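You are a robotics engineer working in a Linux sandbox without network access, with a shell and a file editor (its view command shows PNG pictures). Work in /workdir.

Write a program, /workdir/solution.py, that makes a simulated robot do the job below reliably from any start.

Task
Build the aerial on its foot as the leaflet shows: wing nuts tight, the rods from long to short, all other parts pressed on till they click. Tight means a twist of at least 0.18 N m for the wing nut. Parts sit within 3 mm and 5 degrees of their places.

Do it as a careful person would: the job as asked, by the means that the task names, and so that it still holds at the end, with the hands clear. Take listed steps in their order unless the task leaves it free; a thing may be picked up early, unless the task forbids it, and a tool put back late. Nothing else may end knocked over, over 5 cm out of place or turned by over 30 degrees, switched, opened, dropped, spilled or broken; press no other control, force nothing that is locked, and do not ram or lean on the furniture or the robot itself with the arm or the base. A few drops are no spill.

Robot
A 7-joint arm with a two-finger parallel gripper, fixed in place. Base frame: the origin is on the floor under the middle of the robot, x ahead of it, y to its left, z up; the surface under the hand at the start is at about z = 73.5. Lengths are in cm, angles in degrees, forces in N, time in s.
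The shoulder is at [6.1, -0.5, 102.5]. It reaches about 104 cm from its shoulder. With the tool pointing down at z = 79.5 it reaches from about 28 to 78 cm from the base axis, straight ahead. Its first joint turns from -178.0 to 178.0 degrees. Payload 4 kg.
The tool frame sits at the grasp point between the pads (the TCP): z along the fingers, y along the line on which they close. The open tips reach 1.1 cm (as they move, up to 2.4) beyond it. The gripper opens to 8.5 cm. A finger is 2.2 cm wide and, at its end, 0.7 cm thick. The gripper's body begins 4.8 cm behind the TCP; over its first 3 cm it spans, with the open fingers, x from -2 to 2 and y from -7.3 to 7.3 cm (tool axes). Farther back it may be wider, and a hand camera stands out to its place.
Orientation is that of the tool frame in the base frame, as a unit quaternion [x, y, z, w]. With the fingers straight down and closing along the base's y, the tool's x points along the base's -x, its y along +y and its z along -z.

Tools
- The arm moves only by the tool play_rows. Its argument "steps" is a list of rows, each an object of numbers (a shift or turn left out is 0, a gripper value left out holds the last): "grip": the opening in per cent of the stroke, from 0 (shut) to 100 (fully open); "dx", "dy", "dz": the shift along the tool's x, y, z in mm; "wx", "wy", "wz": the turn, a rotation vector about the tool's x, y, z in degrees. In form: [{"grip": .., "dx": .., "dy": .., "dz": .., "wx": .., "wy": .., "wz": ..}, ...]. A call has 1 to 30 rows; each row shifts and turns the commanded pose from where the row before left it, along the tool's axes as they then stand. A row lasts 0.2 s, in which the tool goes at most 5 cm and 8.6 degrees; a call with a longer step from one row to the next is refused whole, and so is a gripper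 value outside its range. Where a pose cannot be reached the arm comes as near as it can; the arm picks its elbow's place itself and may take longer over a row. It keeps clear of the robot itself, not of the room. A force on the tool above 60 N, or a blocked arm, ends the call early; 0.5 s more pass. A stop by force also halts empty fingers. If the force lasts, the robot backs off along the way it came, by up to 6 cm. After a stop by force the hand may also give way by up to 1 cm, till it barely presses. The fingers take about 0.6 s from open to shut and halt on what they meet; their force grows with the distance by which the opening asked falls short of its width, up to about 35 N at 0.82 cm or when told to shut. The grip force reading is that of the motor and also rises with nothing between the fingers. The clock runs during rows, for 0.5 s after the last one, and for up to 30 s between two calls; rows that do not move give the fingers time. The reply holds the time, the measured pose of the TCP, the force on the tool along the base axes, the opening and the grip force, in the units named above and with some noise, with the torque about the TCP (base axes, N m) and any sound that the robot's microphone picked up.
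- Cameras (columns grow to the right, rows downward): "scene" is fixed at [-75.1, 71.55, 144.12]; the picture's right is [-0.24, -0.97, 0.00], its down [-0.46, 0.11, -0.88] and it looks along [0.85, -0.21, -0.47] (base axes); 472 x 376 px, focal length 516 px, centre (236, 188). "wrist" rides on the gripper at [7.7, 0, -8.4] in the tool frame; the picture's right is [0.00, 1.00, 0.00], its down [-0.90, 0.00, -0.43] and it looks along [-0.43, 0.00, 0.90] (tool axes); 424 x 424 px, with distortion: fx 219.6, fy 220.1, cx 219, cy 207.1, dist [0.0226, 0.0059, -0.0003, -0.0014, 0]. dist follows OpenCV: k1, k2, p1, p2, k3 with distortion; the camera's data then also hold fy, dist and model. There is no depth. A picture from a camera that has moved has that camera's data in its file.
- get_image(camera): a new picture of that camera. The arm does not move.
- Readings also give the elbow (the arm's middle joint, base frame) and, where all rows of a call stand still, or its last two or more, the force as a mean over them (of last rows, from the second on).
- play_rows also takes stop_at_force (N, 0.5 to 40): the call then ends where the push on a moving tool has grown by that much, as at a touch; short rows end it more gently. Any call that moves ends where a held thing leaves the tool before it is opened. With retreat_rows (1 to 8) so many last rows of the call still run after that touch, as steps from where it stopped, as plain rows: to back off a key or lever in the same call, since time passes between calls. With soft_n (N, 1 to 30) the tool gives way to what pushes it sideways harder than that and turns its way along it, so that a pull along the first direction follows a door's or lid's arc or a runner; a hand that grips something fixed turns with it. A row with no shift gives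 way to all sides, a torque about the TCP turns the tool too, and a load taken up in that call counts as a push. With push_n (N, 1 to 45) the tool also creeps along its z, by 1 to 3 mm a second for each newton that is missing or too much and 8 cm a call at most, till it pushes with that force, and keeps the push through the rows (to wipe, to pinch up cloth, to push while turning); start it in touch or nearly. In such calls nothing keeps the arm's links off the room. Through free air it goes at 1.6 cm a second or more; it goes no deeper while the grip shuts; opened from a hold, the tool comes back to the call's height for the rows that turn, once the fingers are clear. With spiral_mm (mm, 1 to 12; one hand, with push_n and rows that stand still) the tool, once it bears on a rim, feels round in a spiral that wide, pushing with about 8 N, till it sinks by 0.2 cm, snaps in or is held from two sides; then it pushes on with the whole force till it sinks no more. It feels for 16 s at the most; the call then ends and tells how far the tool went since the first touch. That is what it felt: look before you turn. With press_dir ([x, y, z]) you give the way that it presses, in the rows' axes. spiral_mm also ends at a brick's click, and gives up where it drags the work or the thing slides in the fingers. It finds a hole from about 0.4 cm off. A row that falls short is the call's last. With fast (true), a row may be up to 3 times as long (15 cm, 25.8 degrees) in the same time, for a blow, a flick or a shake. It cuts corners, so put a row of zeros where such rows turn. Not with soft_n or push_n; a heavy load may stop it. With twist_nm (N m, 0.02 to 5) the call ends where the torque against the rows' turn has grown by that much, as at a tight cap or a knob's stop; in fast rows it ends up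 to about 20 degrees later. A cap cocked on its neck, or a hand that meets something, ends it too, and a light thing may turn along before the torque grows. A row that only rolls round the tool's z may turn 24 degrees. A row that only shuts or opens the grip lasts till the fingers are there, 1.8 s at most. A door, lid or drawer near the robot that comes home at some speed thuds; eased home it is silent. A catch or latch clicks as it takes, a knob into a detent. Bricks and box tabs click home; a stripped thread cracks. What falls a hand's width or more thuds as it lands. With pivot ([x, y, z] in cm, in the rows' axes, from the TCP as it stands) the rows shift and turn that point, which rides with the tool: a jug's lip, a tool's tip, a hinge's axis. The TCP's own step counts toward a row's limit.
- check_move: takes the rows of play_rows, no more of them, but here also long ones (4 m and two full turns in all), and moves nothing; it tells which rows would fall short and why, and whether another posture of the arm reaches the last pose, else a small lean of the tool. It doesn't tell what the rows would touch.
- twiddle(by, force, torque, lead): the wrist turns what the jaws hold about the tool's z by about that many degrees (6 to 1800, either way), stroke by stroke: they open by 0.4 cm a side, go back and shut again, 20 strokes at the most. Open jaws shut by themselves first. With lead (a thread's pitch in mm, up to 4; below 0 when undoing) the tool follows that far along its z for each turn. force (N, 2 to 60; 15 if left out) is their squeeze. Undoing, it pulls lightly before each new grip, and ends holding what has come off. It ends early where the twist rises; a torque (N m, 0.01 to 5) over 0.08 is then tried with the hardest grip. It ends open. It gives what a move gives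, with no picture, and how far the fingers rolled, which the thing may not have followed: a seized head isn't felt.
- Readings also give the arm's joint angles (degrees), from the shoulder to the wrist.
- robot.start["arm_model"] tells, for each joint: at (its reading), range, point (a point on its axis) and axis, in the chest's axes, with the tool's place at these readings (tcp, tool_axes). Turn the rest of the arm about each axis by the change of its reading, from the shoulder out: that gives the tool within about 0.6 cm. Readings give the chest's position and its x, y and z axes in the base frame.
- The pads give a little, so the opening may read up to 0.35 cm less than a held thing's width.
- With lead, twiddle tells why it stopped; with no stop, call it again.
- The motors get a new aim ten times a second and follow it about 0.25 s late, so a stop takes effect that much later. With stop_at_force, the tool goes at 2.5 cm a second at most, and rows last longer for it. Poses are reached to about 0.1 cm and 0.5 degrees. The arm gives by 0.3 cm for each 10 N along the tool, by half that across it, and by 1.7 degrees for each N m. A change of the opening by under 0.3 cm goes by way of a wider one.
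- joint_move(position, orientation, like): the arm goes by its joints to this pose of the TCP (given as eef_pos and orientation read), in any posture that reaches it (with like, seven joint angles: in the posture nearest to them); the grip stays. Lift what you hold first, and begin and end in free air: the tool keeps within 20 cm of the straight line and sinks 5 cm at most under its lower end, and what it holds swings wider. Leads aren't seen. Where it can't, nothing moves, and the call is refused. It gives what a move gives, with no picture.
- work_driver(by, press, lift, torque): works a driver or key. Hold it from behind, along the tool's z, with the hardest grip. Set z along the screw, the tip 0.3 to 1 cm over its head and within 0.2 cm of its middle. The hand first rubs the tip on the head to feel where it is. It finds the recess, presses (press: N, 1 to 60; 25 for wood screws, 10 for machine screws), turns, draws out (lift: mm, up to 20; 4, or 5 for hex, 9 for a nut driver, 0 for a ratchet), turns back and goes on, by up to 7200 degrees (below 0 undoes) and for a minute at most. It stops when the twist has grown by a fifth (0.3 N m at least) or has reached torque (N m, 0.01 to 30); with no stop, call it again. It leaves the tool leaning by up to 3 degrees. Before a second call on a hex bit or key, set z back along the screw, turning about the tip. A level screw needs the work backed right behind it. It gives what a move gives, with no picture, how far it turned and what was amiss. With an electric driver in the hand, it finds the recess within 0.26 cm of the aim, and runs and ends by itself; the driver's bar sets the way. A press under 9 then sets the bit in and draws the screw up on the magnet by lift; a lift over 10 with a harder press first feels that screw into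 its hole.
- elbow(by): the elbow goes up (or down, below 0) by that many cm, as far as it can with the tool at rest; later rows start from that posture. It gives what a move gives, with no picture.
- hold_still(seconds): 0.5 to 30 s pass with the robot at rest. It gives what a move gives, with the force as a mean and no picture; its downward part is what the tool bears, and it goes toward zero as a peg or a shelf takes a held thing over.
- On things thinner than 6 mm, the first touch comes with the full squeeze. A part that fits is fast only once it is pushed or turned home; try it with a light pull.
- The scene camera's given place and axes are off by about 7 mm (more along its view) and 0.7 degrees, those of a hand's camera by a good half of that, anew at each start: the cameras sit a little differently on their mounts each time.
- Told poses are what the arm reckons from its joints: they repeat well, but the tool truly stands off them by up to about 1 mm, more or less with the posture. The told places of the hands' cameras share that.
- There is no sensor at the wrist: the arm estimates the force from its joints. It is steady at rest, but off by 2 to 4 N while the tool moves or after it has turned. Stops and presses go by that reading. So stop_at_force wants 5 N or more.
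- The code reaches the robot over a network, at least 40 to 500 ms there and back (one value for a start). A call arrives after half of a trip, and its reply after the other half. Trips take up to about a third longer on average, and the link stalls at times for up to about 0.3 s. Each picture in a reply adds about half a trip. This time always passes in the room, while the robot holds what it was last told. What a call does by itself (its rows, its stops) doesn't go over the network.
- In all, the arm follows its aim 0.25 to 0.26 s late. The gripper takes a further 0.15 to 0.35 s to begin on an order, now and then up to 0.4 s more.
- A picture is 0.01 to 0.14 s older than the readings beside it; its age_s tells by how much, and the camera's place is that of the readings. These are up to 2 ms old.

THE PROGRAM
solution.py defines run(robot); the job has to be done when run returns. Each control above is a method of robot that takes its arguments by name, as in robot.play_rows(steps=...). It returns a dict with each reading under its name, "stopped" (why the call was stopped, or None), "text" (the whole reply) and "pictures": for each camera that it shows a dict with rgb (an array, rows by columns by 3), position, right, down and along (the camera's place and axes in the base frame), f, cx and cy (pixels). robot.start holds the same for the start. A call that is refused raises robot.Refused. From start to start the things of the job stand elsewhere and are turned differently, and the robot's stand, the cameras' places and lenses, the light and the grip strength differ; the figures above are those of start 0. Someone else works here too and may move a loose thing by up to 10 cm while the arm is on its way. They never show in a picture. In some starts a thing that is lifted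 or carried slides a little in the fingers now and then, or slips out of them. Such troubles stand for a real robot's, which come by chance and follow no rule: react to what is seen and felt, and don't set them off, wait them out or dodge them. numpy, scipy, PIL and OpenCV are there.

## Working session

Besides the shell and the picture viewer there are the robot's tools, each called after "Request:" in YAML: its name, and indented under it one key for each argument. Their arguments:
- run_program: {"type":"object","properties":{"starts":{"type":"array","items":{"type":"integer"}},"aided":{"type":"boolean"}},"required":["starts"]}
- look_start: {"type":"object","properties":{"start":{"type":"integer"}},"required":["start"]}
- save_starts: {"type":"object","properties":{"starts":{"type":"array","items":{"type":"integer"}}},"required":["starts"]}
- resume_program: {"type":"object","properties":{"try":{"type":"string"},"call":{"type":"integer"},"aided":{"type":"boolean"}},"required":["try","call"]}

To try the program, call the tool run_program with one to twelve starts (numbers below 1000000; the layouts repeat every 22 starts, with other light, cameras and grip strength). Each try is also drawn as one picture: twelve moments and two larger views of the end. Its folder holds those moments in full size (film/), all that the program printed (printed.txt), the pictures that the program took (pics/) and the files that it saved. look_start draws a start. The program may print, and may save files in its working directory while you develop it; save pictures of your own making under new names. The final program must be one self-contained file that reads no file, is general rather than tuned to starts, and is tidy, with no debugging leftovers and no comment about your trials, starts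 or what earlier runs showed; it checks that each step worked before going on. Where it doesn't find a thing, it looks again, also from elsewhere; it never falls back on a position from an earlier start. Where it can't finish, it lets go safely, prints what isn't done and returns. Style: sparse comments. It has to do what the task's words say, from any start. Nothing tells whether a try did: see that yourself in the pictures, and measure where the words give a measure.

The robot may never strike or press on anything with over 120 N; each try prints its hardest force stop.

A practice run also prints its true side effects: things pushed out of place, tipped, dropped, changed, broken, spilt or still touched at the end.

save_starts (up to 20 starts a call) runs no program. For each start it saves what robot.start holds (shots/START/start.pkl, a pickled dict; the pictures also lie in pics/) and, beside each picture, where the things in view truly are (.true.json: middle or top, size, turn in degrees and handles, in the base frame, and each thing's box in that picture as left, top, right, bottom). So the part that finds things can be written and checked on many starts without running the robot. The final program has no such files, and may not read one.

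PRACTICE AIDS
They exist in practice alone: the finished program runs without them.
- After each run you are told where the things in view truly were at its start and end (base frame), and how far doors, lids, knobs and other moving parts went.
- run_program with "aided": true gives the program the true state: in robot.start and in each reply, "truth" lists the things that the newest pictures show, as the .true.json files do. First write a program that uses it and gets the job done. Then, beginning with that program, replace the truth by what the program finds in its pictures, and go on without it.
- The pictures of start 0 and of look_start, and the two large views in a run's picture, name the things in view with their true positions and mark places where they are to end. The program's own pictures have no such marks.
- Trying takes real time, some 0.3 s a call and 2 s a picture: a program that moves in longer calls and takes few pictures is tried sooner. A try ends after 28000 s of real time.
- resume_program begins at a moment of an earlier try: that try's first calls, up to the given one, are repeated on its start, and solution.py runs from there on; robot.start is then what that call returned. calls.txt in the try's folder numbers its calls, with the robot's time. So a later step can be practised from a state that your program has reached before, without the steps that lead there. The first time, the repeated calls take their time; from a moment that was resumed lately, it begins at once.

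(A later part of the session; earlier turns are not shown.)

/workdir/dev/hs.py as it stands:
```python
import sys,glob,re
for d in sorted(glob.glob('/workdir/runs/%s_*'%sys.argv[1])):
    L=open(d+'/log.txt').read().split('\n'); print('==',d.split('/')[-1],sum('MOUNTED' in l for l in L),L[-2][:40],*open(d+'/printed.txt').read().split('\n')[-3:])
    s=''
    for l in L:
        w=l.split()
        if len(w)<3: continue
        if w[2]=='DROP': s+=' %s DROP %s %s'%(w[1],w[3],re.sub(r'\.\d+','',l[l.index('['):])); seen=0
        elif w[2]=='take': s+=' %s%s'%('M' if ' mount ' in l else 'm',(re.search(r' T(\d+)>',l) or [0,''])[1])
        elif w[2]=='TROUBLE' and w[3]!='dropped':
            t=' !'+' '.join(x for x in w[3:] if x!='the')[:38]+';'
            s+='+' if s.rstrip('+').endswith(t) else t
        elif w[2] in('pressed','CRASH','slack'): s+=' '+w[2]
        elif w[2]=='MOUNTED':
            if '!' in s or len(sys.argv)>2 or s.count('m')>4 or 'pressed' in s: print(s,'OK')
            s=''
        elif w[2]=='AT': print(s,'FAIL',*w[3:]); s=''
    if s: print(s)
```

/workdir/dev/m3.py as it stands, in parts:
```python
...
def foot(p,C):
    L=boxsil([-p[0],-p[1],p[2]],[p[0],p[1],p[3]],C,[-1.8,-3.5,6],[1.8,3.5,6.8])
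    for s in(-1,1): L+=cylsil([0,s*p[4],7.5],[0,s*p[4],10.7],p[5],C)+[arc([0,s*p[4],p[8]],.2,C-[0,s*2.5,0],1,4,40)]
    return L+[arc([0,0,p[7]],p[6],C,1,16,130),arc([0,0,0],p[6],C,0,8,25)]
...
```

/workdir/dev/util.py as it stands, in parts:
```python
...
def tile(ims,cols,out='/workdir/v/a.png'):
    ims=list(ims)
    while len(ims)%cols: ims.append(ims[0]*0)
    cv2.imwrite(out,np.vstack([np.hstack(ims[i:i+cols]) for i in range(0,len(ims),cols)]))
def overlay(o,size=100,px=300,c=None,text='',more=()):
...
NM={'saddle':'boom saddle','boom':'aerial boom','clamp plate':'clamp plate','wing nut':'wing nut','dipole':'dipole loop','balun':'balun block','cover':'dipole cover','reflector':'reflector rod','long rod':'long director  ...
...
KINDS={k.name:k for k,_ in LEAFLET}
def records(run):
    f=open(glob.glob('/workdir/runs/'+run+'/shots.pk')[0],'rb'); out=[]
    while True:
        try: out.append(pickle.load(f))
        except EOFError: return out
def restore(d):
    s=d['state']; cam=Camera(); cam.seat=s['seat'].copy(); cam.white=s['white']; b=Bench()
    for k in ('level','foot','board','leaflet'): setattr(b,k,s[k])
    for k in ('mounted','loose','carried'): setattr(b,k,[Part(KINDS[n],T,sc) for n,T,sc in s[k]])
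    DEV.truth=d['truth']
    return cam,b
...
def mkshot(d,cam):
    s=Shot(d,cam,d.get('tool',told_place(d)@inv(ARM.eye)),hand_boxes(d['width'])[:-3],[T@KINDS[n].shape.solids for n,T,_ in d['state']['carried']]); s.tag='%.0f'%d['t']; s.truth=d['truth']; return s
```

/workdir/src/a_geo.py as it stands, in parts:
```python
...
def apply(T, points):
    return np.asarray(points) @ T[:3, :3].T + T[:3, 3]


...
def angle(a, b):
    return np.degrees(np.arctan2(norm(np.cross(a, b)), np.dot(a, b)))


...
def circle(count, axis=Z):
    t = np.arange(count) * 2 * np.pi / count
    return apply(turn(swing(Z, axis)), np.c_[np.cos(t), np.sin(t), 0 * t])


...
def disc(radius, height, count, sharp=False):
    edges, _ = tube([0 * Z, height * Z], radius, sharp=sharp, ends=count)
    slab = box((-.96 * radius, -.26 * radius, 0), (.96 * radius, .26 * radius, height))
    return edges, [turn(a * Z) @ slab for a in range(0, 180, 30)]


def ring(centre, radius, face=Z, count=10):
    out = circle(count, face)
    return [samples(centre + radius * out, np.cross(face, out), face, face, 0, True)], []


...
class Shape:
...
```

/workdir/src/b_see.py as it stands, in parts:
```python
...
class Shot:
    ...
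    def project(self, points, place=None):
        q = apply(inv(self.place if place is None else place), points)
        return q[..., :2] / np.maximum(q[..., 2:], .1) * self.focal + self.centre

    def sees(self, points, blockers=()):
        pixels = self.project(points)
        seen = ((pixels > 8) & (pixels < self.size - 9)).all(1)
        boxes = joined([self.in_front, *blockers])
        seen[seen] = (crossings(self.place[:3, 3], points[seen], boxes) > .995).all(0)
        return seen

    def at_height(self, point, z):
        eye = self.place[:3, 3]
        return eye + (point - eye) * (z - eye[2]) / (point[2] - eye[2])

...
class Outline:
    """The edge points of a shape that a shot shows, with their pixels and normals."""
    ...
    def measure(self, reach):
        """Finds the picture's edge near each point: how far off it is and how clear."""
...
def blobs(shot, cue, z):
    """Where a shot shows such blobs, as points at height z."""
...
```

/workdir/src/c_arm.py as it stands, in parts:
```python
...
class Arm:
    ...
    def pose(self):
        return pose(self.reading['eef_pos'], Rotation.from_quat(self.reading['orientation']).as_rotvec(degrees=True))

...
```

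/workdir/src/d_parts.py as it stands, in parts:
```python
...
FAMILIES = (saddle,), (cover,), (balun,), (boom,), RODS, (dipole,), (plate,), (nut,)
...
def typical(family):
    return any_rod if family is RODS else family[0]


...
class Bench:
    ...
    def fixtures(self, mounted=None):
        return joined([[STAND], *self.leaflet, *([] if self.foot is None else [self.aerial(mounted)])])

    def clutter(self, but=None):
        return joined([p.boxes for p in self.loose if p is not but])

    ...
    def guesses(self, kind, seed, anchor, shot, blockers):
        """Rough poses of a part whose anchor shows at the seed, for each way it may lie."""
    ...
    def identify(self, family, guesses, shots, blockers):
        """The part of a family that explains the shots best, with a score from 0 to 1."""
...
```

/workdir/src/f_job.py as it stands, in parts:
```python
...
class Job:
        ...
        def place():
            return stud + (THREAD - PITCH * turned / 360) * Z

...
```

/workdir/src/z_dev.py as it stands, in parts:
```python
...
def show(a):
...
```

Request:
run_program:
  starts: [6,10,12,14,18,19]
  aided: true

```text
start 6: the program ran to its end; ended at 816 s after 418 calls; force stops 0; side effects: none; picture: runs/025_start6/film.png
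truly, at the start (base frame, cm): aerial foot middle [42.9, 40.1, 80.0], turned -45.0 degrees; boom saddle middle [31.6, 47.9, 75.3], turned -45.0 degrees; aerial boom middle [32.9, 30.3, 75.3], turned -45.0 degrees; clamp plate middle [52.5, 48.7, 75.0], turned 65.0 degrees; wing nut middle [20.8, 48.7, 75.5], turned 84.0 degrees; wing nut middle [61.8, 40.8, 75.5], turned 6.0 degrees; reflector rod middle [10.6, 73.0, 74.6], turned 155.0 degrees; dipole loop middle [12.8, 57.1, 75.8], turned -45.0 degrees; balun block middle [32.4, 67.5, 75.6], turned -165.0 degrees; dipole cover middle [37.6, 57.3, 75.3], turned 34.0 degrees; long director rod middle [67.1, 11.7, 75.7], turned -45.0 degrees; long director rod middle [63.7, 23.6, 75.7], turned -45.0 degrees; medium director rod middle [56.9, 21.9, 75.7], turned -45.0 degrees; medium director rod middle [68.8, 18.5, 75.7], turned -45.0 degrees; short director rod middle [73.9, 13.4, 75.7], turned -45.0 degrees; short director rod middle [80.3, 7.4, 74.6], turned -175.0 degrees
truly, at the end (base frame, cm): aerial foot middle [42.9, 40.1, 80.0], turned -45.0 degrees; boom saddle middle [43.0, 40.1, 81.9], turned -45.0 degrees; aerial boom middle [42.2, 40.9, 82.7], turned -45.0 degrees; clamp plate middle [43.0, 40.1, 83.9], turned 135.0 degrees; wing nut middle [18.3, 51.9, 75.5], turned -31.0 degrees; wing nut middle [41.1, 38.3, 85.3], turned 164.0 degrees; reflector rod middle [10.6, 73.0, 74.6], turned 155.0 degrees; dipole loop middle [12.8, 57.1, 75.8], turned -45.0 degrees; balun block middle [21.1, 56.7, 75.6], turned -135.0 degrees; dipole cover middle [26.5, 62.2, 75.3], turned 30.0 degrees; long director rod middle [67.1, 11.7, 75.7], turned -45.0 degrees; long director rod middle [65.0, 23.8, 75.7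], turned -60.0 degrees; medium director rod middle [54.0, 9.3, 75.7], turned -45.0 degrees; medium director rod middle [68.8, 18.5, 75.7], turned -45.0 degrees; short director rod middle [73.9, 13.4, 75.7], turned -45.0 degrees; short director rod middle [80.3, 7.4, 74.6], turned -175.0 degrees
Trouble: dropped.
Trouble: the fingers missed the cover.
Trouble: dropped.
Trouble: dropped.
Trouble: dropped.
Trouble: the wing nut is not where it was seen.
Trouble: the wing nut is not where it was seen.
Trouble: no wing nut is in sight.
Trouble: no wing nut is in sight.
Trouble: the wing nut is not where it was seen.
Trouble: the wing nut is not where it was seen.
Trouble: the wing nut is not where it was seen.
Trouble: the wing nut is not where it was seen.
Not mounted: wing nut, dipole, reflector, balun, cover, long rod, long rod, medium rod, medium rod, short rod, short rod.
Wing nuts tight: 0 of 2. Clicks missing: 0.

start 10: the program ran to its end; ended at 283 s after 174 calls; force stops 0; side effects: none; picture: runs/025_start10/film.png
truly, at the start (base frame, cm): aerial foot middle [46.4, 36.6, 80.0], turned -45.0 degrees; boom saddle middle [35.1, 44.3, 75.3], turned -45.0 degrees; aerial boom middle [36.5, 26.7, 75.3], turned -45.0 degrees; clamp plate middle [54.2, 25.3, 75.0], turned -45.0 degrees; wing nut middle [48.2, 51.2, 75.5], turned 66.0 degrees; wing nut middle [38.8, 14.1, 75.5], turned 12.0 degrees; reflector rod middle [12.6, 70.9, 74.6], turned 162.0 degrees; dipole loop middle [27.1, 69.9, 75.8], turned -42.0 degrees; balun block middle [45.9, 56.9, 75.6], turned -33.0 degrees; dipole cover middle [40.3, 58.8, 75.3], turned 53.0 degrees; long director rod middle [72.8, -1.3, 74.6], turned 40.0 degrees; long director rod middle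 [67.2, 20.0, 75.7], turned -45.0 degrees; medium director rod middle [60.5, 18.3, 75.7], turned -45.0 degrees; medium director rod middle [72.3, 14.9, 75.7], turned -45.0 degrees; short director rod middle [84.6, 7.8, 74.6], turned -1.0 degrees; short director rod middle [65.5, 13.2, 75.7], turned -45.0 degrees
truly, at the end (base frame, cm): aerial foot middle [46.4, 36.6, 80.0], turned -45.0 degrees; boom saddle middle [41.7, 41.9, 76.2], turned -37.0 degrees; aerial boom middle [36.5, 26.7, 75.3], turned -45.0 degrees; clamp plate middle [54.2, 25.3, 75.0], turned -45.0 degrees; wing nut middle [48.2, 51.2, 75.5], turned 66.0 degrees; wing nut middle [38.8, 14.1, 75.5], turned 12.0 degrees; reflector rod middle [12.6, 70.9, 74.6], turned 162.0 degrees; dipole loop middle [27.1, 69.9, 75.8], turned -42.0 degrees; balun block middle [45.9, 56.9, 75.6], turned -33.0 degrees; dipole cover middle [40.3, 58.8, 75.3], turned 53.0 degrees; long director rod middle [72.8, -1.3, 74.6], turned 40.0 degrees; long director rod middle [67.2, 20.0, 75.7], turned -45.0 degrees; medium director rod middle [60.5, 18.3, 75.7], turned -45.0 degrees; medium director rod middle [72.3, 14.9, 75.7], turned -45.0 degrees; short director rod middle [84.6, 7.8, 74.6], turned -1.0 degrees; short director rod middle [65.5, 13.2, 75.7], turned -45.0 degrees
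Trouble: dropped.
Trouble: the fingers cannot get at the saddle.
Trouble: no saddle is in sight.
Trouble: no saddle is in sight.
Trouble: no saddle is in sight.
Trouble: no saddle is in sight.
Trouble: no saddle is in sight.
Trouble: the fingers cannot get at the saddle.
Not mounted: saddle, boom, clamp plate, wing nut, wing nut, dipole, reflector, balun, cover, long rod, long rod, medium rod, medium rod, short rod, short rod.
Wing nuts tight: 0 of 2. Clicks missing: 0.

start 12: the program ran to its end; ended at 275 s after 186 calls; force stops 0; side effects: none; picture: runs/025_start12/film.png
truly, at the start (base frame, cm): aerial foot middle [53.5, 22.4, 80.0], turned -45.0 degrees; boom saddle middle [42.2, 30.2, 75.3], turned -45.0 degrees; aerial boom middle [43.6, 12.6, 75.3], turned -45.0 degrees; clamp plate middle [61.3, 11.1, 75.0], turned -45.0 degrees; wing nut middle [40.7, 6.0, 75.5], turned -63.0 degrees; wing nut middle [84.6, -11.6, 74.4], turned 12.0 degrees; reflector rod middle [23.9, 52.6, 75.7], turned -42.0 degrees; dipole loop middle [25.7, 43.0, 75.8], turned -51.0 degrees; balun block middle [16.2, 52.1, 74.5], turned 81.0 degrees; dipole cover middle [49.5, 44.0, 75.3], turned 160.0 degrees; long director rod middle [77.7, -6.0, 75.7], turned -45.0 degrees; long director rod middle [74.3, 5.9, 75.7], turned -45.0 degrees; medium director rod middle [67.5, 4.2, 75.7], turned -45.0 degrees; medium director rod middle [82.2, 14.1, 75.7], turned -137.0 degrees; short director rod middle [92.1, 1.3, 75.7], turned 24.0 degrees; short director rod middle [72.6, -0.9, 75.7], turned -45.0 degrees
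truly, at the end (base frame, cm): aerial foot middle [53.5, 22.4, 80.0], turned -45.0 degrees; boom saddle middle [72.7, -13.0, 75.4], turned 145.0 degrees; aerial boom middle [43.6, 12.6, 75.3], turned -45.0 degrees; clamp plate middle [61.3, 11.1, 75.0], turned -45.0 degrees; wing nut middle [40.7, 6.0, 75.5], turned -63.0 degrees; wing nut middle [84.6, -11.6, 74.4], turned 12.0 degrees; reflector rod middle [23.9, 52.6, 75.7], turned -42.0 degrees; dipole loop middle [25.7, 43.0, 75.8], turned -51.0 degrees; balun block middle [16.2, 52.1, 74.5], turned 81.0 degrees; dipole cover middle [49.5, 44.0, 75.3], turned 160.0 degrees; long director rod middle [78.1, -5.9, 75.9], turned -49.0 degrees; long director rod middle [74.3, 5.9, 75.7], turned -45.0 degrees; medium director rod middle [67.5, 4.2, 75.7], turned -45.0 degrees; medium director rod middle [82.2, 14.1, 75.7], turned -137.0 degrees; short director rod middle [92.1, 1.3, 75.7], turned 24.0 degrees; short director rod middle [72.6, -0.9, 75.7], turned -45.0 degrees
Trouble: dropped.
Trouble: the saddle has slid in the fingers.
Trouble: the held thing left the tool; the commanded pose is now the measured one.
Trouble: no saddle is in sight.
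Trouble: no saddle is in sight.
Trouble: no saddle is in sight.
Trouble: no saddle is in sight.
Trouble: no saddle is in sight.
Not mounted: saddle, boom, clamp plate, wing nut, wing nut, dipole, reflector, balun, cover, long rod, long rod, medium rod, medium rod, short rod, short rod.
Wing nuts tight: 0 of 2. Clicks missing: 0.

start 14: the program ran to its end; ended at 402 s after 257 calls; force stops 0; side effects: none; picture: runs/025_start14/film.png
truly, at the start (base frame, cm): aerial foot middle [50.0, 33.0, 80.0], turned -45.0 degrees; boom saddle middle [53.7, 46.8, 75.3], turned 44.0 degrees; aerial boom middle [40.0, 23.2, 75.3], turned -45.0 degrees; clamp plate middle [63.2, 30.4, 75.0], turned -46.0 degrees; wing nut middle [26.4, 26.5, 75.5], turned -168.0 degrees; wing nut middle [72.8, 29.2, 75.5], turned 161.0 degrees; reflector rod middle [30.5, 67.8, 75.7], turned 134.0 degrees; dipole loop middle [26.6, 56.4, 75.8], turned -45.0 degrees; balun block middle [22.0, 68.4, 74.5], turned 12.0 degrees; dipole cover middle [14.6, 64.3, 74.2], turned 29.0 degrees; long director rod middle [74.2, 4.6, 75.7], turned -45.0 degrees; long director rod middle [70.8, 16.5, 75.7], turned -45.0 degrees; medium director rod middle [64.0, 14.8, 75.7], turned -45.0 degrees; medium director rod middle [75.9, 11.4, 75.7], turned -45.0 degrees; short director rod middle [83.9, -3.1, 74.6], turned -110.0 degrees; short director rod middle [69.1, 9.7, 75.7], turned -45.0 degrees
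truly, at the end (base frame, cm): aerial foot middle [50.0, 33.0, 80.0], turned -45.0 degrees; boom saddle middle [50.0, 33.0, 81.9], turned -44.0 degrees; aerial boom middle [50.1, 34.5, 82.7], turned -45.0 degrees; clamp plate middle [63.2, 30.4, 75.0], turned -46.0 degrees; wing nut middle [26.4, 26.5, 75.5], turned -168.0 degrees; reflector rod middle [30.5, 67.8, 75.7], turned 134.0 degrees; dipole loop middle [26.6, 56.4, 75.8], turned -45.0 degrees; balun block middle [22.0, 68.4, 74.5], turned 12.0 degrees; dipole cover middle [14.6, 64.3, 74.2], turned 29.0 degrees; long director rod middle [12.2, 51.1, 75.7], turned -45.0 degrees; medium director rod middle [75.9, 11.4, 75.7], turned -45.0 degrees; short director rod middle [69.1, 9.7, 75.7], turned -45.0 degrees; beige work board middle [47.5, 30.6, 74.0], turned -45.0 degrees
Trouble: dropped.
Trouble: the saddle has slid in the fingers.
Trouble: dropped.
Trouble: no boom is in sight.
Trouble: no boom is in sight.
Trouble: no boom is in sight.
Trouble: no boom is in sight.
Trouble: no boom is in sight.
Trouble: no boom is in sight.
Trouble: no boom is in sight.
Not mounted: boom, clamp plate, wing nut, wing nut, dipole, reflector, balun, cover, long rod, long rod, medium rod, medium rod, short rod, short rod.
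Wing nuts tight: 0 of 2. Clicks missing: 0.

start 18: the program ran to its end; ended at 967 s after 477 calls; force stops 0; side effects: none; picture: runs/025_start18/film.png
truly, at the start (base frame, cm): aerial foot middle [48.7, 3.0, 80.0], turned -90.0 degrees; boom saddle middle [46.2, 16.5, 75.3], turned -90.0 degrees; aerial boom middle [34.7, 3.1, 75.3], turned -90.0 degrees; clamp plate middle [46.2, -10.5, 75.0], turned -90.0 degrees; wing nut middle [63.2, 24.7, 75.5], turned 86.0 degrees; wing nut middle [58.5, -11.0, 75.5], turned -101.0 degrees; reflector rod middle [53.4, 42.5, 75.7], turned 97.0 degrees; dipole loop middle [48.7, 36.0, 75.8], turned -90.0 degrees; balun block middle [60.7, 9.4, 75.6], turned -61.0 degrees; dipole cover middle [60.6, 18.4, 75.3], turned -9.0 degrees; long director rod middle [45.7, -34.2, 75.7], turned -90.0 degrees; long director rod middle [63.3, -5.4, 75.7], turned -1.0 degrees; medium director rod middle [45.7, -19.8, 75.7], turned -90.0 degrees; medium director rod middle [48.3, -29.6, 75.7], turned -82.0 degrees; short director rod middle [48.0, -46.0, 74.6], turned -2.0 degrees; short director rod middle [54.8, -47.1, 74.6], turned -21.0 degrees
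truly, at the end (base frame, cm): aerial foot middle [48.7, 3.0, 80.0], turned -90.0 degrees; boom saddle middle [48.8, 3.0, 81.9], turned -90.0 degrees; reflector rod middle [52.7, 42.5, 75.7], turned 90.0 degrees; dipole loop middle [48.7, 36.0, 75.8], turned -90.0 degrees; balun block middle [34.7, -26.7, 75.6], turned -60.0 degrees; dipole cover middle [60.4, -21.7, 75.3], turned -15.0 degrees; long director rod middle [45.7, -34.2, 75.7], turned -90.0 degrees; long director rod middle [63.3, -5.4, 75.7], turned -1.0 degrees; medium director rod middle [60.4, -34.1, 75.7], turned -165.0 degrees; medium director rod middle [48.3, -29.6, 75.7], turned -82.0 degrees; short director rod middle [48.0, -46.0, 74.6], turned -2.0 degrees; short director rod middle [54.8, -47.1, 74.6], turned -21.0 degrees
Trouble: dropped.
Trouble: the held thing left the tool; the commanded pose is now the measured one.
Trouble: dropped.
Trouble: dropped.
Trouble: dropped.
Trouble: the wing nut is not where it was seen.
Trouble: the wing nut is not where it was seen.
Trouble: the wing nut is not where it was seen.
Trouble: the wing nut is not where it was seen.
Trouble: the wing nut is not where it was seen.
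Trouble: the wing nut is not where it was seen.
Trouble: the wing nut is not where it was seen.
Trouble: the wing nut is not where it was seen.
Not mounted: wing nut, dipole, reflector, balun, cover, long rod, long rod, medium rod, medium rod, short rod, short rod.
Wing nuts tight: 0 of 2. Clicks missing: 0.

start 19: the program ran to its end; ended at 1048 s after 576 calls; force stops 0; side effects: ae dipole is still touched; picture: runs/025_start19/film.png
truly, at the start (base frame, cm): aerial foot middle [32.3, 43.6, 80.0], turned -45.0 degrees; boom saddle middle [26.4, 59.3, 75.3], turned 168.0 degrees; aerial boom middle [22.3, 33.8, 75.3], turned -45.0 degrees; clamp plate middle [65.6, 25.3, 75.0], turned -133.0 degrees; wing nut middle [11.2, 53.2, 75.5], turned 144.0 degrees; wing nut middle [30.2, 65.6, 75.5], turned 35.0 degrees; reflector rod middle [5.1, 81.5, 74.6], turned 141.0 degrees; dipole loop middle [21.0, 74.2, 75.8], turned 132.0 degrees; balun block middle [7.6, 39.6, 75.6], turned -115.0 degrees; dipole cover middle [21.3, 65.2, 75.3], turned -168.0 degrees; long director rod middle [56.5, 15.2, 75.7], turned -45.0 degrees; long director rod middle [53.1, 27.1, 75.7], turned -45.0 degrees; medium director rod middle [46.3, 25.4, 75.7], turned -45.0 degrees; medium director rod middle [71.5, 18.5, 74.6], turned 125.0 degrees; short director rod middle [65.5, 9.4, 74.6], turned 52.0 degrees; short director rod middle [51.4, 20.3, 75.7], turned -45.0 degrees
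truly, at the end (base frame, cm): aerial foot middle [32.3, 43.7, 80.0], turned -45.0 degrees; boom saddle middle [32.3, 43.7, 81.9], turned 135.0 degrees; aerial boom middle [27.0, 38.3, 75.3], turned -48.0 degrees; clamp plate middle [65.6, 25.3, 75.0], turned -133.0 degrees; wing nut middle [-5.5, 60.8, 75.2], turned -180.0 degrees; wing nut middle [30.2, 65.6, 75.5], turned 35.0 degrees; reflector rod middle [5.1, 81.5, 74.6], turned 141.0 degrees; dipole loop middle [3.4, 56.4, 90.3], turned 105.0 degrees; balun block middle [7.6, 39.6, 75.6], turned -115.0 degrees; dipole cover middle [3.4, 63.6, 75.3], turned -165.0 degrees; long director rod middle [56.5, 15.2, 75.7], turned -45.0 degrees; long director rod middle [58.2, 34.4, 75.7], turned -45.0 degrees; medium director rod middle [40.1, 16.2, 75.7], turned -45.0 degrees; medium director rod middle [71.5, 18.5, 74.6], turned 125.0 degrees; short director rod middle [65.5, 9.4, 74.6], turned 52.0 degrees; short director rod middle [51.4, 20.3, 75.7], turned -45.0 degrees
Trouble: the fingers met something beside the saddle.
Trouble: dropped.
Trouble: no saddle is in sight.
Trouble: the saddle has slid in the fingers.
Trouble: the held thing left the tool; the commanded pose is now the measured one.
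Trouble: the held thing left the tool; the commanded pose is now the measured one.
Trouble: dropped.
Trouble: the boom does not come to lie upright.
Trouble: the boom does not come to lie upright.
Trouble: there is no free place for the dipole.
Trouble: there is no free place for the dipole.
Trouble: there is no free place for the dipole.
Trouble: there is no free place for the dipole.
The hand could not be freed: there is no free place for the dipole.
Not mounted: boom, clamp plate, wing nut, wing nut, dipole, reflector, balun, cover, long rod, long rod, medium rod, medium rod, short rod, short rod.
Wing nuts tight: 0 of 2. Clicks missing: 0.
```

```bash
cd /workdir; python3 dev/hs.py 025 all; for s in 10 12; do echo == $s; sed -n '/DROP/,$p' runs/025_start$s/log.txt | grep -v -E ' search$| track ' | cut -c1-170 | head -24; done
```

```text
== 025_start10 0  282 #74 END cpu 23.89 MB 248 Not mounted: saddle, boom, clamp plate, wing nut, wing nut, dipole, reflector, balun, cover, long rod, long rod, medium rod, medium rod, short rod, short rod. Wing nuts tight: 0 of 2. Clicks missing: 0. 
 M #16 DROP saddle [- 1 17] !fingers cannot get at saddle; !no saddle is in sight;++++ !fingers cannot get at saddle; FAIL (-7.2,0.4,1.6 t26 y8) (-13.5,-2.6,0.7 t0 y0)
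== 025_start12 0  275 #67 END cpu 22.42 MB 249 Not mounted: saddle, boom, clamp plate, wing nut, wing nut, dipole, reflector, balun, cover, long rod, long rod, medium rod, medium rod, short rod, short rod. Wing nuts tight: 0 of 2. Clicks missing: 0. 
 M #16 DROP saddle [-1 - 17] m18 M !saddle has slid in fingers; !held thing left tool; commanded pose i; !no saddle is in sight;++++ FAIL (38.6,-11.3,0.8 t168 y10) (37.9,-12.6,2.8 t117 y-4) (-0.0,0.0,11.9 t0 y0)
== 025_start14 1  402 #91 END cpu 38.24 MB 248 Not mounted: boom, clamp plate, wing nut, wing nut, dipole, reflector, balun, cover, long rod, long rod, medium rod, medium rod, short rod, short rod. Wing nuts tight: 0 of 2. Clicks missing: 0. 
 M #16 DROP saddle [-7 12 17] M !saddle has slid in fingers; M OK
 m m M #35 DROP boom [-1  17] !no boom is in sight;++++++ FAIL (-0.9,1.1,8.1 t90 y0) (-0.2,-14.0,0.7 t0 y0)
== 025_start18 4  967 #125 END cpu 224.66 MB 250 Not mounted: wing nut, dipole, reflector, balun, cover, long rod, long rod, medium rod, medium rod, short rod, short rod. Wing nuts tight: 0 of 2. Clicks missing: 0. 
 M #16 DROP saddle [-14 -2 17] M !held thing left tool; commanded pose i; M OK
 m m m m M #39 DROP boom [- -14 17] M OK
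 M #48 DROP clamp [5 - 17] m90 m90 M180 OK
 M #63 DROP wing [6 3 17] M OK
 !wing nut is not where it was seen;++ m !wing nut is not where it was seen;++++ FAIL (17.6,7.3,0.9 t180 y19) (-0.0,-2.6,10.7 t0 y25) (0.1,-2.5,12.3 t1 y89)
== 025_start19 1 1048 #136 END cpu 146.15 MB 244 Not mounted: boom, clamp plate, wing nut, wing nut, dipole, reflector, balun, cover, long rod, long rod, medium rod, medium rod, short rod, short rod. Wing nuts tight: 0 of 2. Clicks missing: 0. 
 M !fingers met something beside saddle; M #19 DROP saddle [-2  17] !no saddle is in sight; m160 M180 !saddle has slid in fingers; M180 !held thing left tool; commanded pose i; m168 m168 m90 M OK
 m m m m !held thing left tool; commanded pose i; M #76 DROP boom [- -2 17] m96 m m m m m !boom does not come to lie upright; m m m m m m m !boom does not come to lie upright; m m !there is no free place for dipole;+++ FAIL (0.1,-7.5,0.7 t90 y-3) (-0.0,-14.0,0.7 t0 y0)
== 025_start6 4  816 #115 END cpu 182.00 MB 251 Not mounted: wing nut, dipole, reflector, balun, cover, long rod, long rod, medium rod, medium rod, short rod, short rod. Wing nuts tight: 0 of 2. Clicks missing: 0. 
 M #17 DROP saddle [-13 -2 17] M OK
 m !fingers missed cover; m m m m M #39 DROP boom [- -14 17] M OK
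 M #47 DROP clamp [ 13 17] M OK
 M #55 DROP wing [-22 -9 17] M OK
 !wing nut is not where it was seen;+ !no wing nut is in sight;+ !wing nut is not where it was seen;+++ FAIL (-25.8,-9.0,0.9 t180 y13) (-0.1,-2.6,10.7 t0 y28) (0.0,-2.4,12.4 t1 y-87)
== 10
 101 #16 DROP saddle 1.00 [-.88 1.09 17]
 101 #16 TROUBLE dropped
 108 #18 search <saddle 0.44 (41.8,41.8) t22 e0.09,-0.09,-0.05 y-1 T26>
 135 #25 confirm <saddle 0.44 (41.8,41.8) t22 e0.09,-0.09,-0.05 y-1 T26> <saddle 0.45 (42.4,41.6) t30 e0.67,-0.28,-0.53 y1 T26>
 135 #25 TROUBLE the fingers cannot get at the saddle
 164 #33 TROUBLE no saddle is in sight
 186 #41 TROUBLE no saddle is in sight
 209 #49 TROUBLE no saddle is in sight
 231 #57 TROUBLE no saddle is in sight
 254 #65 TROUBLE no saddle is in sight
 271 #71 search <saddle 0.39 (41.8,41.8) t22 e0.10,-0.06,-0.04 y-1 T26>
 282 #74 confirm <saddle 0.39 (41.8,41.8) t22 e0.10,-0.06,-0.04 y-1 T26> <saddle 0.40 (42.3,41.7) t34 e0.60,-0.23,-0.45 y0 T26>
 282 #74 TROUBLE the fingers cannot get at the saddle
 282 #74 FAIL saddle
 282 #74 AT (-7.2,0.4,1.6 t26 y8) (-13.5,-2.6,0.7 t0 y0)
 282 #74 END cpu 23.89 MB 248
== 12
  95 #16 DROP saddle 0.90 [-1.02 -.03 17]
  95 #16 TROUBLE dropped
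 100 #17 search <saddle 0.80 (48.0,29.0) t0 e0.03,-0.14,-0.57 y-0 T18>
 106 #18 confirm <saddle 0.80 (48.0,29.0) t0 e0.03,-0.14,-0.57 y-0 T18> <saddle 0.53 (48.2,29.0) t13 e0.19,-0.13,-0.34 y-0 T18>
 110 #19 confirm <saddle 0.53 (48.2,29.0) t13 e0.19,-0.13,-0.34 y-0 T18> <saddle 0.83 (48.1,29.0) t21 e0.05,-0.09,-0.11 y-0 T18>
 116 #20 confirm <saddle 0.83 (48.1,29.0) t21 e0.05,-0.09,-0.11 y-0 T18> <saddle 0.84 (48.0,29.0) t17 e0.05,-0.10,-0.07 y-0 T18>
 122 #21 confirm <saddle 0.84 (48.0,29.0) t17 e0.05,-0.10,-0.07 y-0 T18> <saddle 0.82 (48.1,29.0) t17 e0.07,-0.14,-0.12 y-0 T18>
 122 #21 take <saddle 0.82 (48.1,29.0) t17 e0.07,-0.14,-0.12 y-0 T18> move 7 9.40 10.36 [44 44 4.00 88 8.80 51 69]
 140 #22 laid <saddle 1.00 (42.5,50.0) t0 e0.40,1.49,-14.52 y0 T1>
 145 #23 confirm <saddle 1.00 (42.5,50.0) t0 e-0.00,-0.11,0.48 y0> <saddle 0.73 (42.5,50.0) t0 e-0.01,-0.07,0.03 y-0>
 149 #24 confirm <saddle 0.73 (42.5,50.0) t0 e-0.01,-0.07,0.03 y-0> <saddle 0.78 (42.5,50.0) t0 e0.00,-0.08,0.03 y-0>
 149 #24 take <saddle 0.78 (42.5,50.0) t0 e0.00,-0.08,0.03 y-0> mount 3.60 6.00 0.00 [54 54 1.50 63 -1.40 63 -68]
 163 #26 held 0.56 0.84 [.03 -.02 -.04 -.00 .01 .35] [-.10 -.01 .26 -.00 -.22 .08]
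 163 #26 TROUBLE the saddle has slid in the fingers
 168 #27 search <medium 0.57 (70.4,-13.6) t0 e2.89,-17.83,-0.02 y3> <long r 0.57 (77.8,-5.8) t180 e-0.04,0.18,-0.85 y-1 T13>
 169 #27 TROUBLE the held thing left the tool; the commanded pose is now the measured one
 175 #28 search <long r 0.69 (74.3,5.9) t0 e0.04,-0.04,-0.02 y0>
 193 #35 TROUBLE no saddle is in sight
 212 #43 TROUBLE no saddle is in sight
 236 #51 TROUBLE no saddle is in sight
 255 #59 TROUBLE no saddle is in sight
 275 #67 TROUBLE no saddle is in sight
 275 #67 FAIL saddle
 275 #67 AT (38.6,-11.3,0.8 t168 y10) (37.9,-12.6,2.8 t117 y-4) (-0.0,0.0,11.9 t0 y0)
```

```bash
cd /workdir && cat > dev/v1.py <<'EOF'
exec(open('/workdir/dev/util.py').read())
# v1.py run:kind:n,n,n ...   shows the best fit near the true place
ims=[]
for a in sys.argv[1:]:
    run,k,ns=a.split(':'); R=records(run); kind=next(v for n,v in KINDS.items() if n.startswith(k)); fam=next(f for f in FAMILIES if kind in f)
    for n in map(int,ns.split(',')):
        cam,b=restore(R[n]); s=mkshot(R[n],cam); T=[t for t in s.truth if t['name']==NM[kind.name]]
        if not T: continue
        t=max(T,key=lambda t:t['tilt']); c=np.array(t['centre']); b.loose=[p for p in b.loose if norm(p.middle-c)>2 or p.kind is not kind]; bl=[b.fixtures(),b.clutter()]
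        seeds=[(norm(s.at_height(q,c[2])-c),q,an) for cue,an in kind.cues for q in blobs(s,cue,b.level+1)]
        d,q,an=min(seeds,key=first,default=(99,c,kind.shape.middle))
        p=b.identify(fam,b.guesses(typical(fam),q,an,s,bl),[s],bl); print(a[:14],n,'seed %.1f'%d,s.sees(c[None],bl)[0],show(p))
        o=p.fit.lines[0] if hasattr(p,'fit') else Outline(kind.shape,pose(c),s).measure(2)
        ims.append(overlay(o,min(int(220*(np.ptp(kind.shape.corners,axis=0).max()+4)/norm(c-s.place[:3,3])),420),280,s.project(c),'%d %.2f'%(n,p.score)))
tile(ims,4)
EOF
python3 dev/v1.py 025_start10:sad:17,18,19,20,25,74 025_start12:sad:28,29,30,31,32,33,34,35,36 025_start18:wing:75,76,77,78,79,80,81
```

```text
025_start10:sa 17 seed 0.7 True <saddle 0.39 (41.8,41.6) t0 e0.13,-0.27,-0.88 y-2 T26>
025_start10:sa 18 seed 0.2 True <saddle 0.36 (42.0,42.0) t16 e0.31,0.06,-0.78 y-2 T26>
025_start10:sa 19 seed 0.9 False <saddle 0.12 (43.0,40.8) t0 e1.30,-1.10,0.77 y-4 T26>
025_start10:sa 20 seed 3.0 True <saddle 0.09 (44.1,44.7) t90 e2.42,2.81,0.17 y58 T26>
025_start10:sa 25 seed 0.1 True <saddle 0.37 (42.2,41.7) t29 e0.46,-0.19,-0.34 y0 T26>
025_start10:sa 74 seed 0.1 True <saddle 0.39 (42.2,41.7) t34 e0.47,-0.17,-0.35 y-0 T26>
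025_start12:sa 28 seed 0.2 True <saddle 0.82 (72.7,-13.1) t0 e0.03,-0.09,-0.06 y-1 T168>
025_start12:sa 29 seed 0.4 True <saddle 0.76 (72.7,-13.0) t169 e-0.04,0.02,-0.03 y0 T168>
025_start12:sa 30 seed 1.4 False <saddle 0.20 (72.2,-13.4) t169 e-0.54,-0.42,-0.03 y-21 T168>
025_start12:sa 31 seed 99.0 False <saddle 0.00 (0.0,0.0) t0 e-72.70,13.00,-74.65 y35 T168>
025_start12:sa 32 seed 91.5 False <saddle 0.00 (0.0,0.0) t0 e-72.70,13.00,-74.65 y35 T168>
025_start12:sa 33 seed 94.9 False <saddle 0.00 (0.0,0.0) t0 e-72.70,13.00,-74.65 y35 T168>
025_start12:sa 34 seed 99.0 False <saddle 0.00 (0.0,0.0) t0 e-72.70,13.00,-74.65 y35 T168>
025_start12:sa 35 seed 116.1 False <saddle 0.00 (0.0,0.0) t0 e-72.70,13.00,-74.65 y35 T168>
025_start12:sa 36 seed 111.4 False <saddle 0.01 (12.7,80.5) t90 e-59.96,93.51,-0.12 y69 T168>
025_start18:wi 75 seed 7.8 False <wing n 0.00 (0.0,0.0) t0 e-56.40,14.50,-74.60 y70 T180>
025_start18:wi 76 seed 0.4 False <wing n 0.00 (0.0,0.0) t0 e-46.20,-3.00,-84.40 y64>
025_start18:wi 77 seed 25.2 False <wing n 0.12 (53.8,9.8) t117 e-2.60,24.31,-0.38 y-61 T180>
025_start18:wi 78 seed 25.3 False <wing n 0.00 (0.0,0.0) t0 e-56.40,14.50,-74.60 y70 T180>
025_start18:wi 79 seed 13.2 False <wing n 0.00 (0.0,0.0) t0 e-56.40,14.50,-74.60 y70 T180>
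025_start18:wi 80 seed 29.8 False <wing n 0.34 (25.4,-17.2) t99 e-31.00,-2.68,-0.90 y81 T180>
025_start18:wi 81 seed 0.5 True <wing n 0.44 (56.9,-14.5) t0 e0.48,0.02,-0.01 y34 T180>
```

View /workdir/v/a.png

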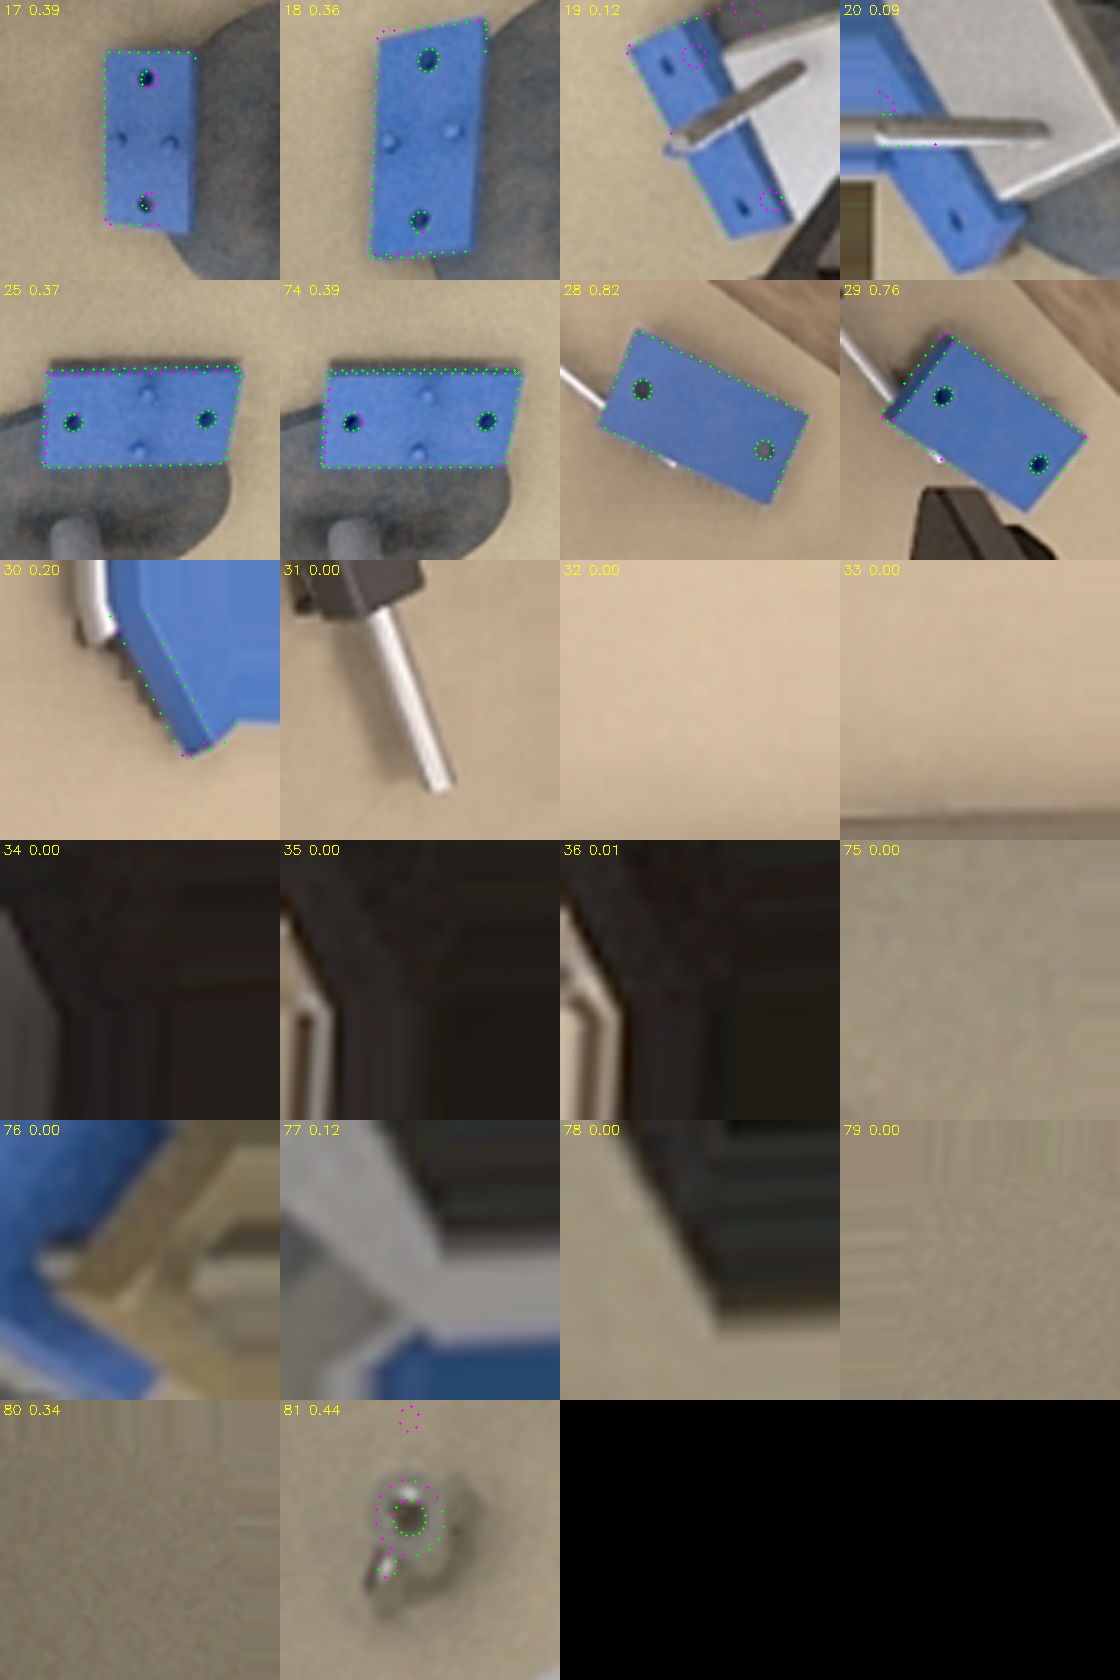

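```bash
cd /workdir && grep -h -B1 "has slid" runs/02[0-5]_*/log.txt | grep held | cut -c1-120; sed -n '/DROP boom/,$p' runs/025_start19/log.txt | grep -E 'take|laid|TROUBLE' | cut -c1-100 | head -16;  sed -n '1,/MOUNTED/p' runs/025_start19/log.txt | grep -E 'take|TROUBLE|held' | cut -c1-110; grep -B3 "missed the cover" runs/025_start6/log.txt | cut -c1-150; grep -h -B3 "left the tool" runs/025_start1[289]/calls.log | cut -c1-135
```

```text
1020 #77 held 0.65 0.88 [.08 -.06 -.06 -.00 .00 .34] [-.04 -.00 .21 .00 -.55 -.13]
1048 #82 held 0.69 0.88 [-.01 -.05 .02 -.00 .00 .36] [-.12 -.00 .23 -.00 .15 -.07]
 163 #26 held 0.56 0.84 [.03 -.02 -.04 -.00 .01 .35] [-.10 -.01 .26 -.00 -.22 .08]
 127 #21 held 0.33 0.83 [.10 -.09 -.03 .00 -.00 .28] [-.06 -.03 .40 .00 -.64 .11]
 259 #45 held 0.56 0.85 [-.03 -.01 -.03 -.02 .01 .01] [-.07 -.01 -.20 -.02 -.13 -.04]
 550 #76 TROUBLE dropped
 578 #80 take <wing n 0.66 (10.3,51.6) t96 e-0.09,-0.00,0.03 y2 T96> move 1.70 4.10 6.31 [83 38 -2.8
 600 #82 laid <wing n 1.00 (-5.6,60.7) t96 e-0.07,1.59,-14.57 y-1 T98>
 621 #85 take <medium 0.66 (41.8,14.5) t0 e-0.04,0.01,-0.03 y0> move 1.80 4.20 0.00 [19 29 -3.50 116
 639 #86 laid <medium 1.00 (40.0,16.3) t0 e-1.79,1.78,-0.04 y-30>
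 654 #89 take <medium 0.70 (40.0,16.3) t0 e-0.04,0.09,-0.03 y0> move 1.80 4.20 0.00 [26 28 .20 117 .
 670 #90 laid <medium 1.00 (40.0,16.3) t0 e0.01,0.08,-0.04 y0>
 685 #93 take <medium 0.68 (40.0,16.3) t0 e-0.08,0.03,-0.03 y-0> move 1.80 4.20 0.00 [25 28 .00 117 
 700 #94 laid <medium 1.00 (40.0,16.3) t0 e-0.09,-0.02,-0.04 y0>
 716 #97 take <medium 0.69 (40.0,16.2) t0 e-0.11,0.04,-0.03 y0> move 1.80 4.20 0.00 [25 28 -.50 117 
 731 #98 laid <medium 1.00 (40.0,16.3) t0 e-0.09,0.08,-0.04 y0>
 746 #101 take <medium 0.67 (40.1,16.3) t0 e-0.03,0.11,-0.03 y-0> move 1.80 4.20 0.00 [25 28 -.60 11
 761 #102 laid <medium 1.00 (40.0,16.3) t0 e-0.09,0.08,-0.04 y0>
 761 #102 TROUBLE the boom does not come to lie upright
 772 #104 take <dipole 0.77 (16.1,71.7) t0 e-0.14,-0.04,0.01 y0> move 3.60 6.00 10.00 [85 61 -.20 46
 788 #105 laid <dipole 1.00 (12.3,65.5) t0 e-3.93,-6.17,0.02 y24>
  87 #16 take <saddle 0.41 (25.9,59.2) t0 e0.45,0.27,-0.08 y-0> mount 3.60 6.00 0.00 [70 55 -2.20 61 2.10 64 5
  90 #16 TROUBLE the fingers met something beside the saddle
 101 #19 take <saddle 0.79 (20.5,56.9) t0 e-0.07,-0.03,0.01 y0> mount 3.60 6.00 0.00 [75 50 -1.10 73 1.00 58 -
 111 #19 TROUBLE dropped
 142 #27 TROUBLE no saddle is in sight
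 162 #34 take <saddle 0.55 (27.8,47.4) t20 e-0.12,0.19,0.62 y1 T160> move 3.60 4.70 11.40 [72 43 -1.00 85 14 5
 188 #37 take <saddle 0.49 (1.3,54.6) t1 e-0.15,-0.09,0.64 y0 T180> mount 3.60 6.00 1.06 [94 45 -2.20 82 1.80 
 200 #39 held 0.87 0.85 [-.02 -.01 -.04 -.00 .00 -.04] [-.03 -.01 -.02 -.00 -.07 -.04]
 209 #40 held 0.87 0.84 [-.02 -.01 -.04 -.01 .01 -.04] [-.03 -.01 -.02 -.00 -.08 -.03]
 220 #41 held 0.87 0.85 [-.02 -.01 -.04 -.01 .01 -.04] [-.03 -.01 -.01 -.01 -.09 -.03]
 231 #42 held 0.87 0.84 [-.02 -.01 -.03 -.01 .01 -.04] [-.03 -.01 -.01 -.01 -.10 -.04]
 240 #43 held 0.87 0.85 [-.02 -.01 -.03 -.01 .01 -.03] [-.03 -.01 -.01 -.01 -.14 -.04]
 250 #44 held 0.87 0.85 [-.02 -.01 -.03 -.02 .01 -.03] [-.03 -.01 -.01 -.01 -.11 -.03]
 259 #45 held 0.56 0.85 [-.03 -.01 -.03 -.02 .01 .01] [-.07 -.01 -.20 -.02 -.13 -.04]
 259 #45 TROUBLE the saddle has slid in the fingers
 277 #48 take <saddle 0.49 (1.4,54.6) t1 e-0.13,-0.00,0.63 y-0 T180> mount 3.60 6.00 0.91 [94 45 -.80 82 .50 5
 287 #48 TROUBLE the held thing left the tool; the commanded pose is now the measured one
 298 #51 take <saddle 0.79 (20.5,50.8) t169 e-0.07,-0.02,-0.06 y-0 T168> move 3.60 6.00 0.00 [73 43 -1.00 87 .
 332 #54 take <saddle 0.75 (1.4,54.6) t169 e-0.14,-0.04,-0.05 y-0 T168> move 7 9.40 50.00 [59 49 -10 120 -101 
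 371 #57 take <saddle 0.59 (2.1,54.4) t90 e-0.10,0.02,-0.04 y-1 T90> move 7 9.40 50.01 [60 55 -6.20 94 -57 57 
 401 #60 take <saddle 0.78 (1.3,54.6) t0 e-0.13,-0.08,0.02 y-0> mount 3.60 6.00 0.00 [94 46 -1.40 82 1.30 53 -
 413 #62 held 0.87 0.84 [-.10 -.01 .02 .00 -.01 -.03] [-.11 -.01 .04 .00 -.29 -.05]
 135 #25 confirm <cover 0.79 (37.6,57.3) t0 e0.04,-0.03,0.06 y0> <cover 0.85 (37.6,57.2) t0 e0.01,-0.05,0.06 y0>
 135 #25 take <cover 0.85 (37.6,57.2) t0 e0.01,-0.05,0.06 y0> move 3.60 6.00 0.00 [61 59 -.40 52 .60 70 63]
 140 #25 width 0.00
 141 #25 TROUBLE the fingers missed the cover
164.3 play_rows 1 0.0  [53.58, 22.43, 88.39] F [1.2, -0.1, -0.1] T [-0.01, 0.23, 0.08] w 3.61 21.7 j [24, 38, -1, 84, 1, 59, 19]   
165.3 play_rows 2   [53.56, 22.42, 91.52] F [-0.5, 1.7, -1.5] T [-0.3, 0.0, 0.08] w 3.61 21.8 j [24, 36, -2, 81, 1, 63, 19]   
168.1 joint_move 0   [69.81, -13.64, 91.49] F [1.0, 0.6, 0.6] T [-0.07, 0.23, 0.09] w 0.11 3.3 j [-13, 54, -1, 44, 1, 82, 56]   
169.4 joint_move 0   [69.81, -13.63, 91.5] F [3.1, 0.5, 0.4] T [-0.05, 0.55, 0.06] w 0.0 17.8 j [-13, 54, -1, 44, 1, 82, 57]  the held 
--
111.1 play_rows 7  {'stop_at_force': 7.5} [46.26, 16.6, 76.98] F [0.9, -0.5, -1.1] T [0.02, 0.27, -0.01] w 6.04 0.0 j [22, 40, 0, 108, 
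112.8 play_rows 1 0.0  [46.26, 16.6, 76.99] F [1.1, -0.1, -1.0] T [-0.1, 0.28, -0.03] w 3.6 32.0 j [23, 40, 1, 108, -1, 32, -22]   
114.4 play_rows 5   [46.19, 16.59, 91.53] F [0.5, 0.9, 0.0] T [-0.14, 0.15, -0.09] w 3.53 0.0 j [23, 25, 1, 100, 0, 55, -22]   
115.6 joint_move 0   [47.12, 13.88, 91.49] F [2.2, -3.3, -0.4] T [0.36, 0.43, -0.01] w 0.0 25.4 j [19, 25, 1, 100, -1, 55, -18] thud th
--
280.7 play_rows 7  {'stop_at_force': 7.5} [1.43, 54.58, 77.63] F [1.8, -2.4, 2.1] T [0.16, 0.16, 0.11] w 6.0 0.1 j [94, 49, -1, 84, 0, 
282.6 play_rows 1 0.0  [1.42, 54.58, 77.62] F [1.7, -2.2, 2.3] T [0.13, 0.16, 0.09] w 3.61 22.6 j [94, 49, -1, 84, 0, 46, -50]   
284.3 play_rows 5   [1.6, 54.43, 91.57] F [-0.4, -2.0, -0.8] T [0.33, -0.06, 0.1] w 3.61 23.0 j [93, 38, -2, 77, 0, 65, -50]   
287.1 joint_move 0   [32.01, 43.72, 91.56] F [0.8, -1.5, 0.1] T [0.36, 0.06, -0.04] w 0.0 18.4 j [58, 34, -2, 85, 1, 61, -14] thud the 
--
522.9 play_rows 7  {'stop_at_force': 7.5} [20.73, 73.92, 77.95] F [-0.7, 1.0, 1.5] T [-0.15, -0.04, 0.09] w 6.0 0.0 j [82, 74, 1, 27, 5
524.8 play_rows 1 0.0  [20.71, 73.93, 77.98] F [-1.2, 0.8, 1.8] T [-0.18, -0.11, 0.06] w 3.61 22.8 j [82, 74, 1, 27, 5, 72, -41]   
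526.6 play_rows 5   [18.7, 71.78, 92.49] F [0.0, 0.1, 0.0] T [-0.07, 0.11, 0.1] w 3.61 23.1 j [83, 63, 1, 25, 5, 85, -41]   
529.0 joint_move 0   [3.63, 65.97, 92.57] F [-2.8, 0.0, -1.5] T [0.24, -0.18, -0.02] w 0.0 18.7 j [89, 48, -9, 57, 8, 67, -16] thud the
```

```bash
cd /workdir && cat > /tmp/t.py <<'EOF'
exec(open('/workdir/dev/util.py').read())
C=[]
for run in ('024_start6','024_start9','025_start19','025_start18'):
    for n,d in enumerate(records(run)):
        if n<10: continue
        cam,b=restore(d); e=np.array(d['position'])-b.foot[:3,3]; el=90-angle(e,Z)
        if el<38 and norm(e)<45:
            s=mkshot(d,cam)
            if s.sees(apply(b.foot,6*circle(4))).all(): C.append((el+norm(e)*.7,el,s,b))
ims=[]
for _,el,s,b in sorted(C,key=first)[:4]:
    sh=Shape(disc(6.78,1.,48,True),ring(1.65*Z,5.9,count=48)); ims.append(overlay(Outline(sh,b.foot,s).measure(2),int(220*20/norm(s.place[:3,3]-b.foot[:3,3])),450,text='%.0f'%el))
tile(ims,2)
EOF
python3 /tmp/t.py
```

```text
(no output)
```

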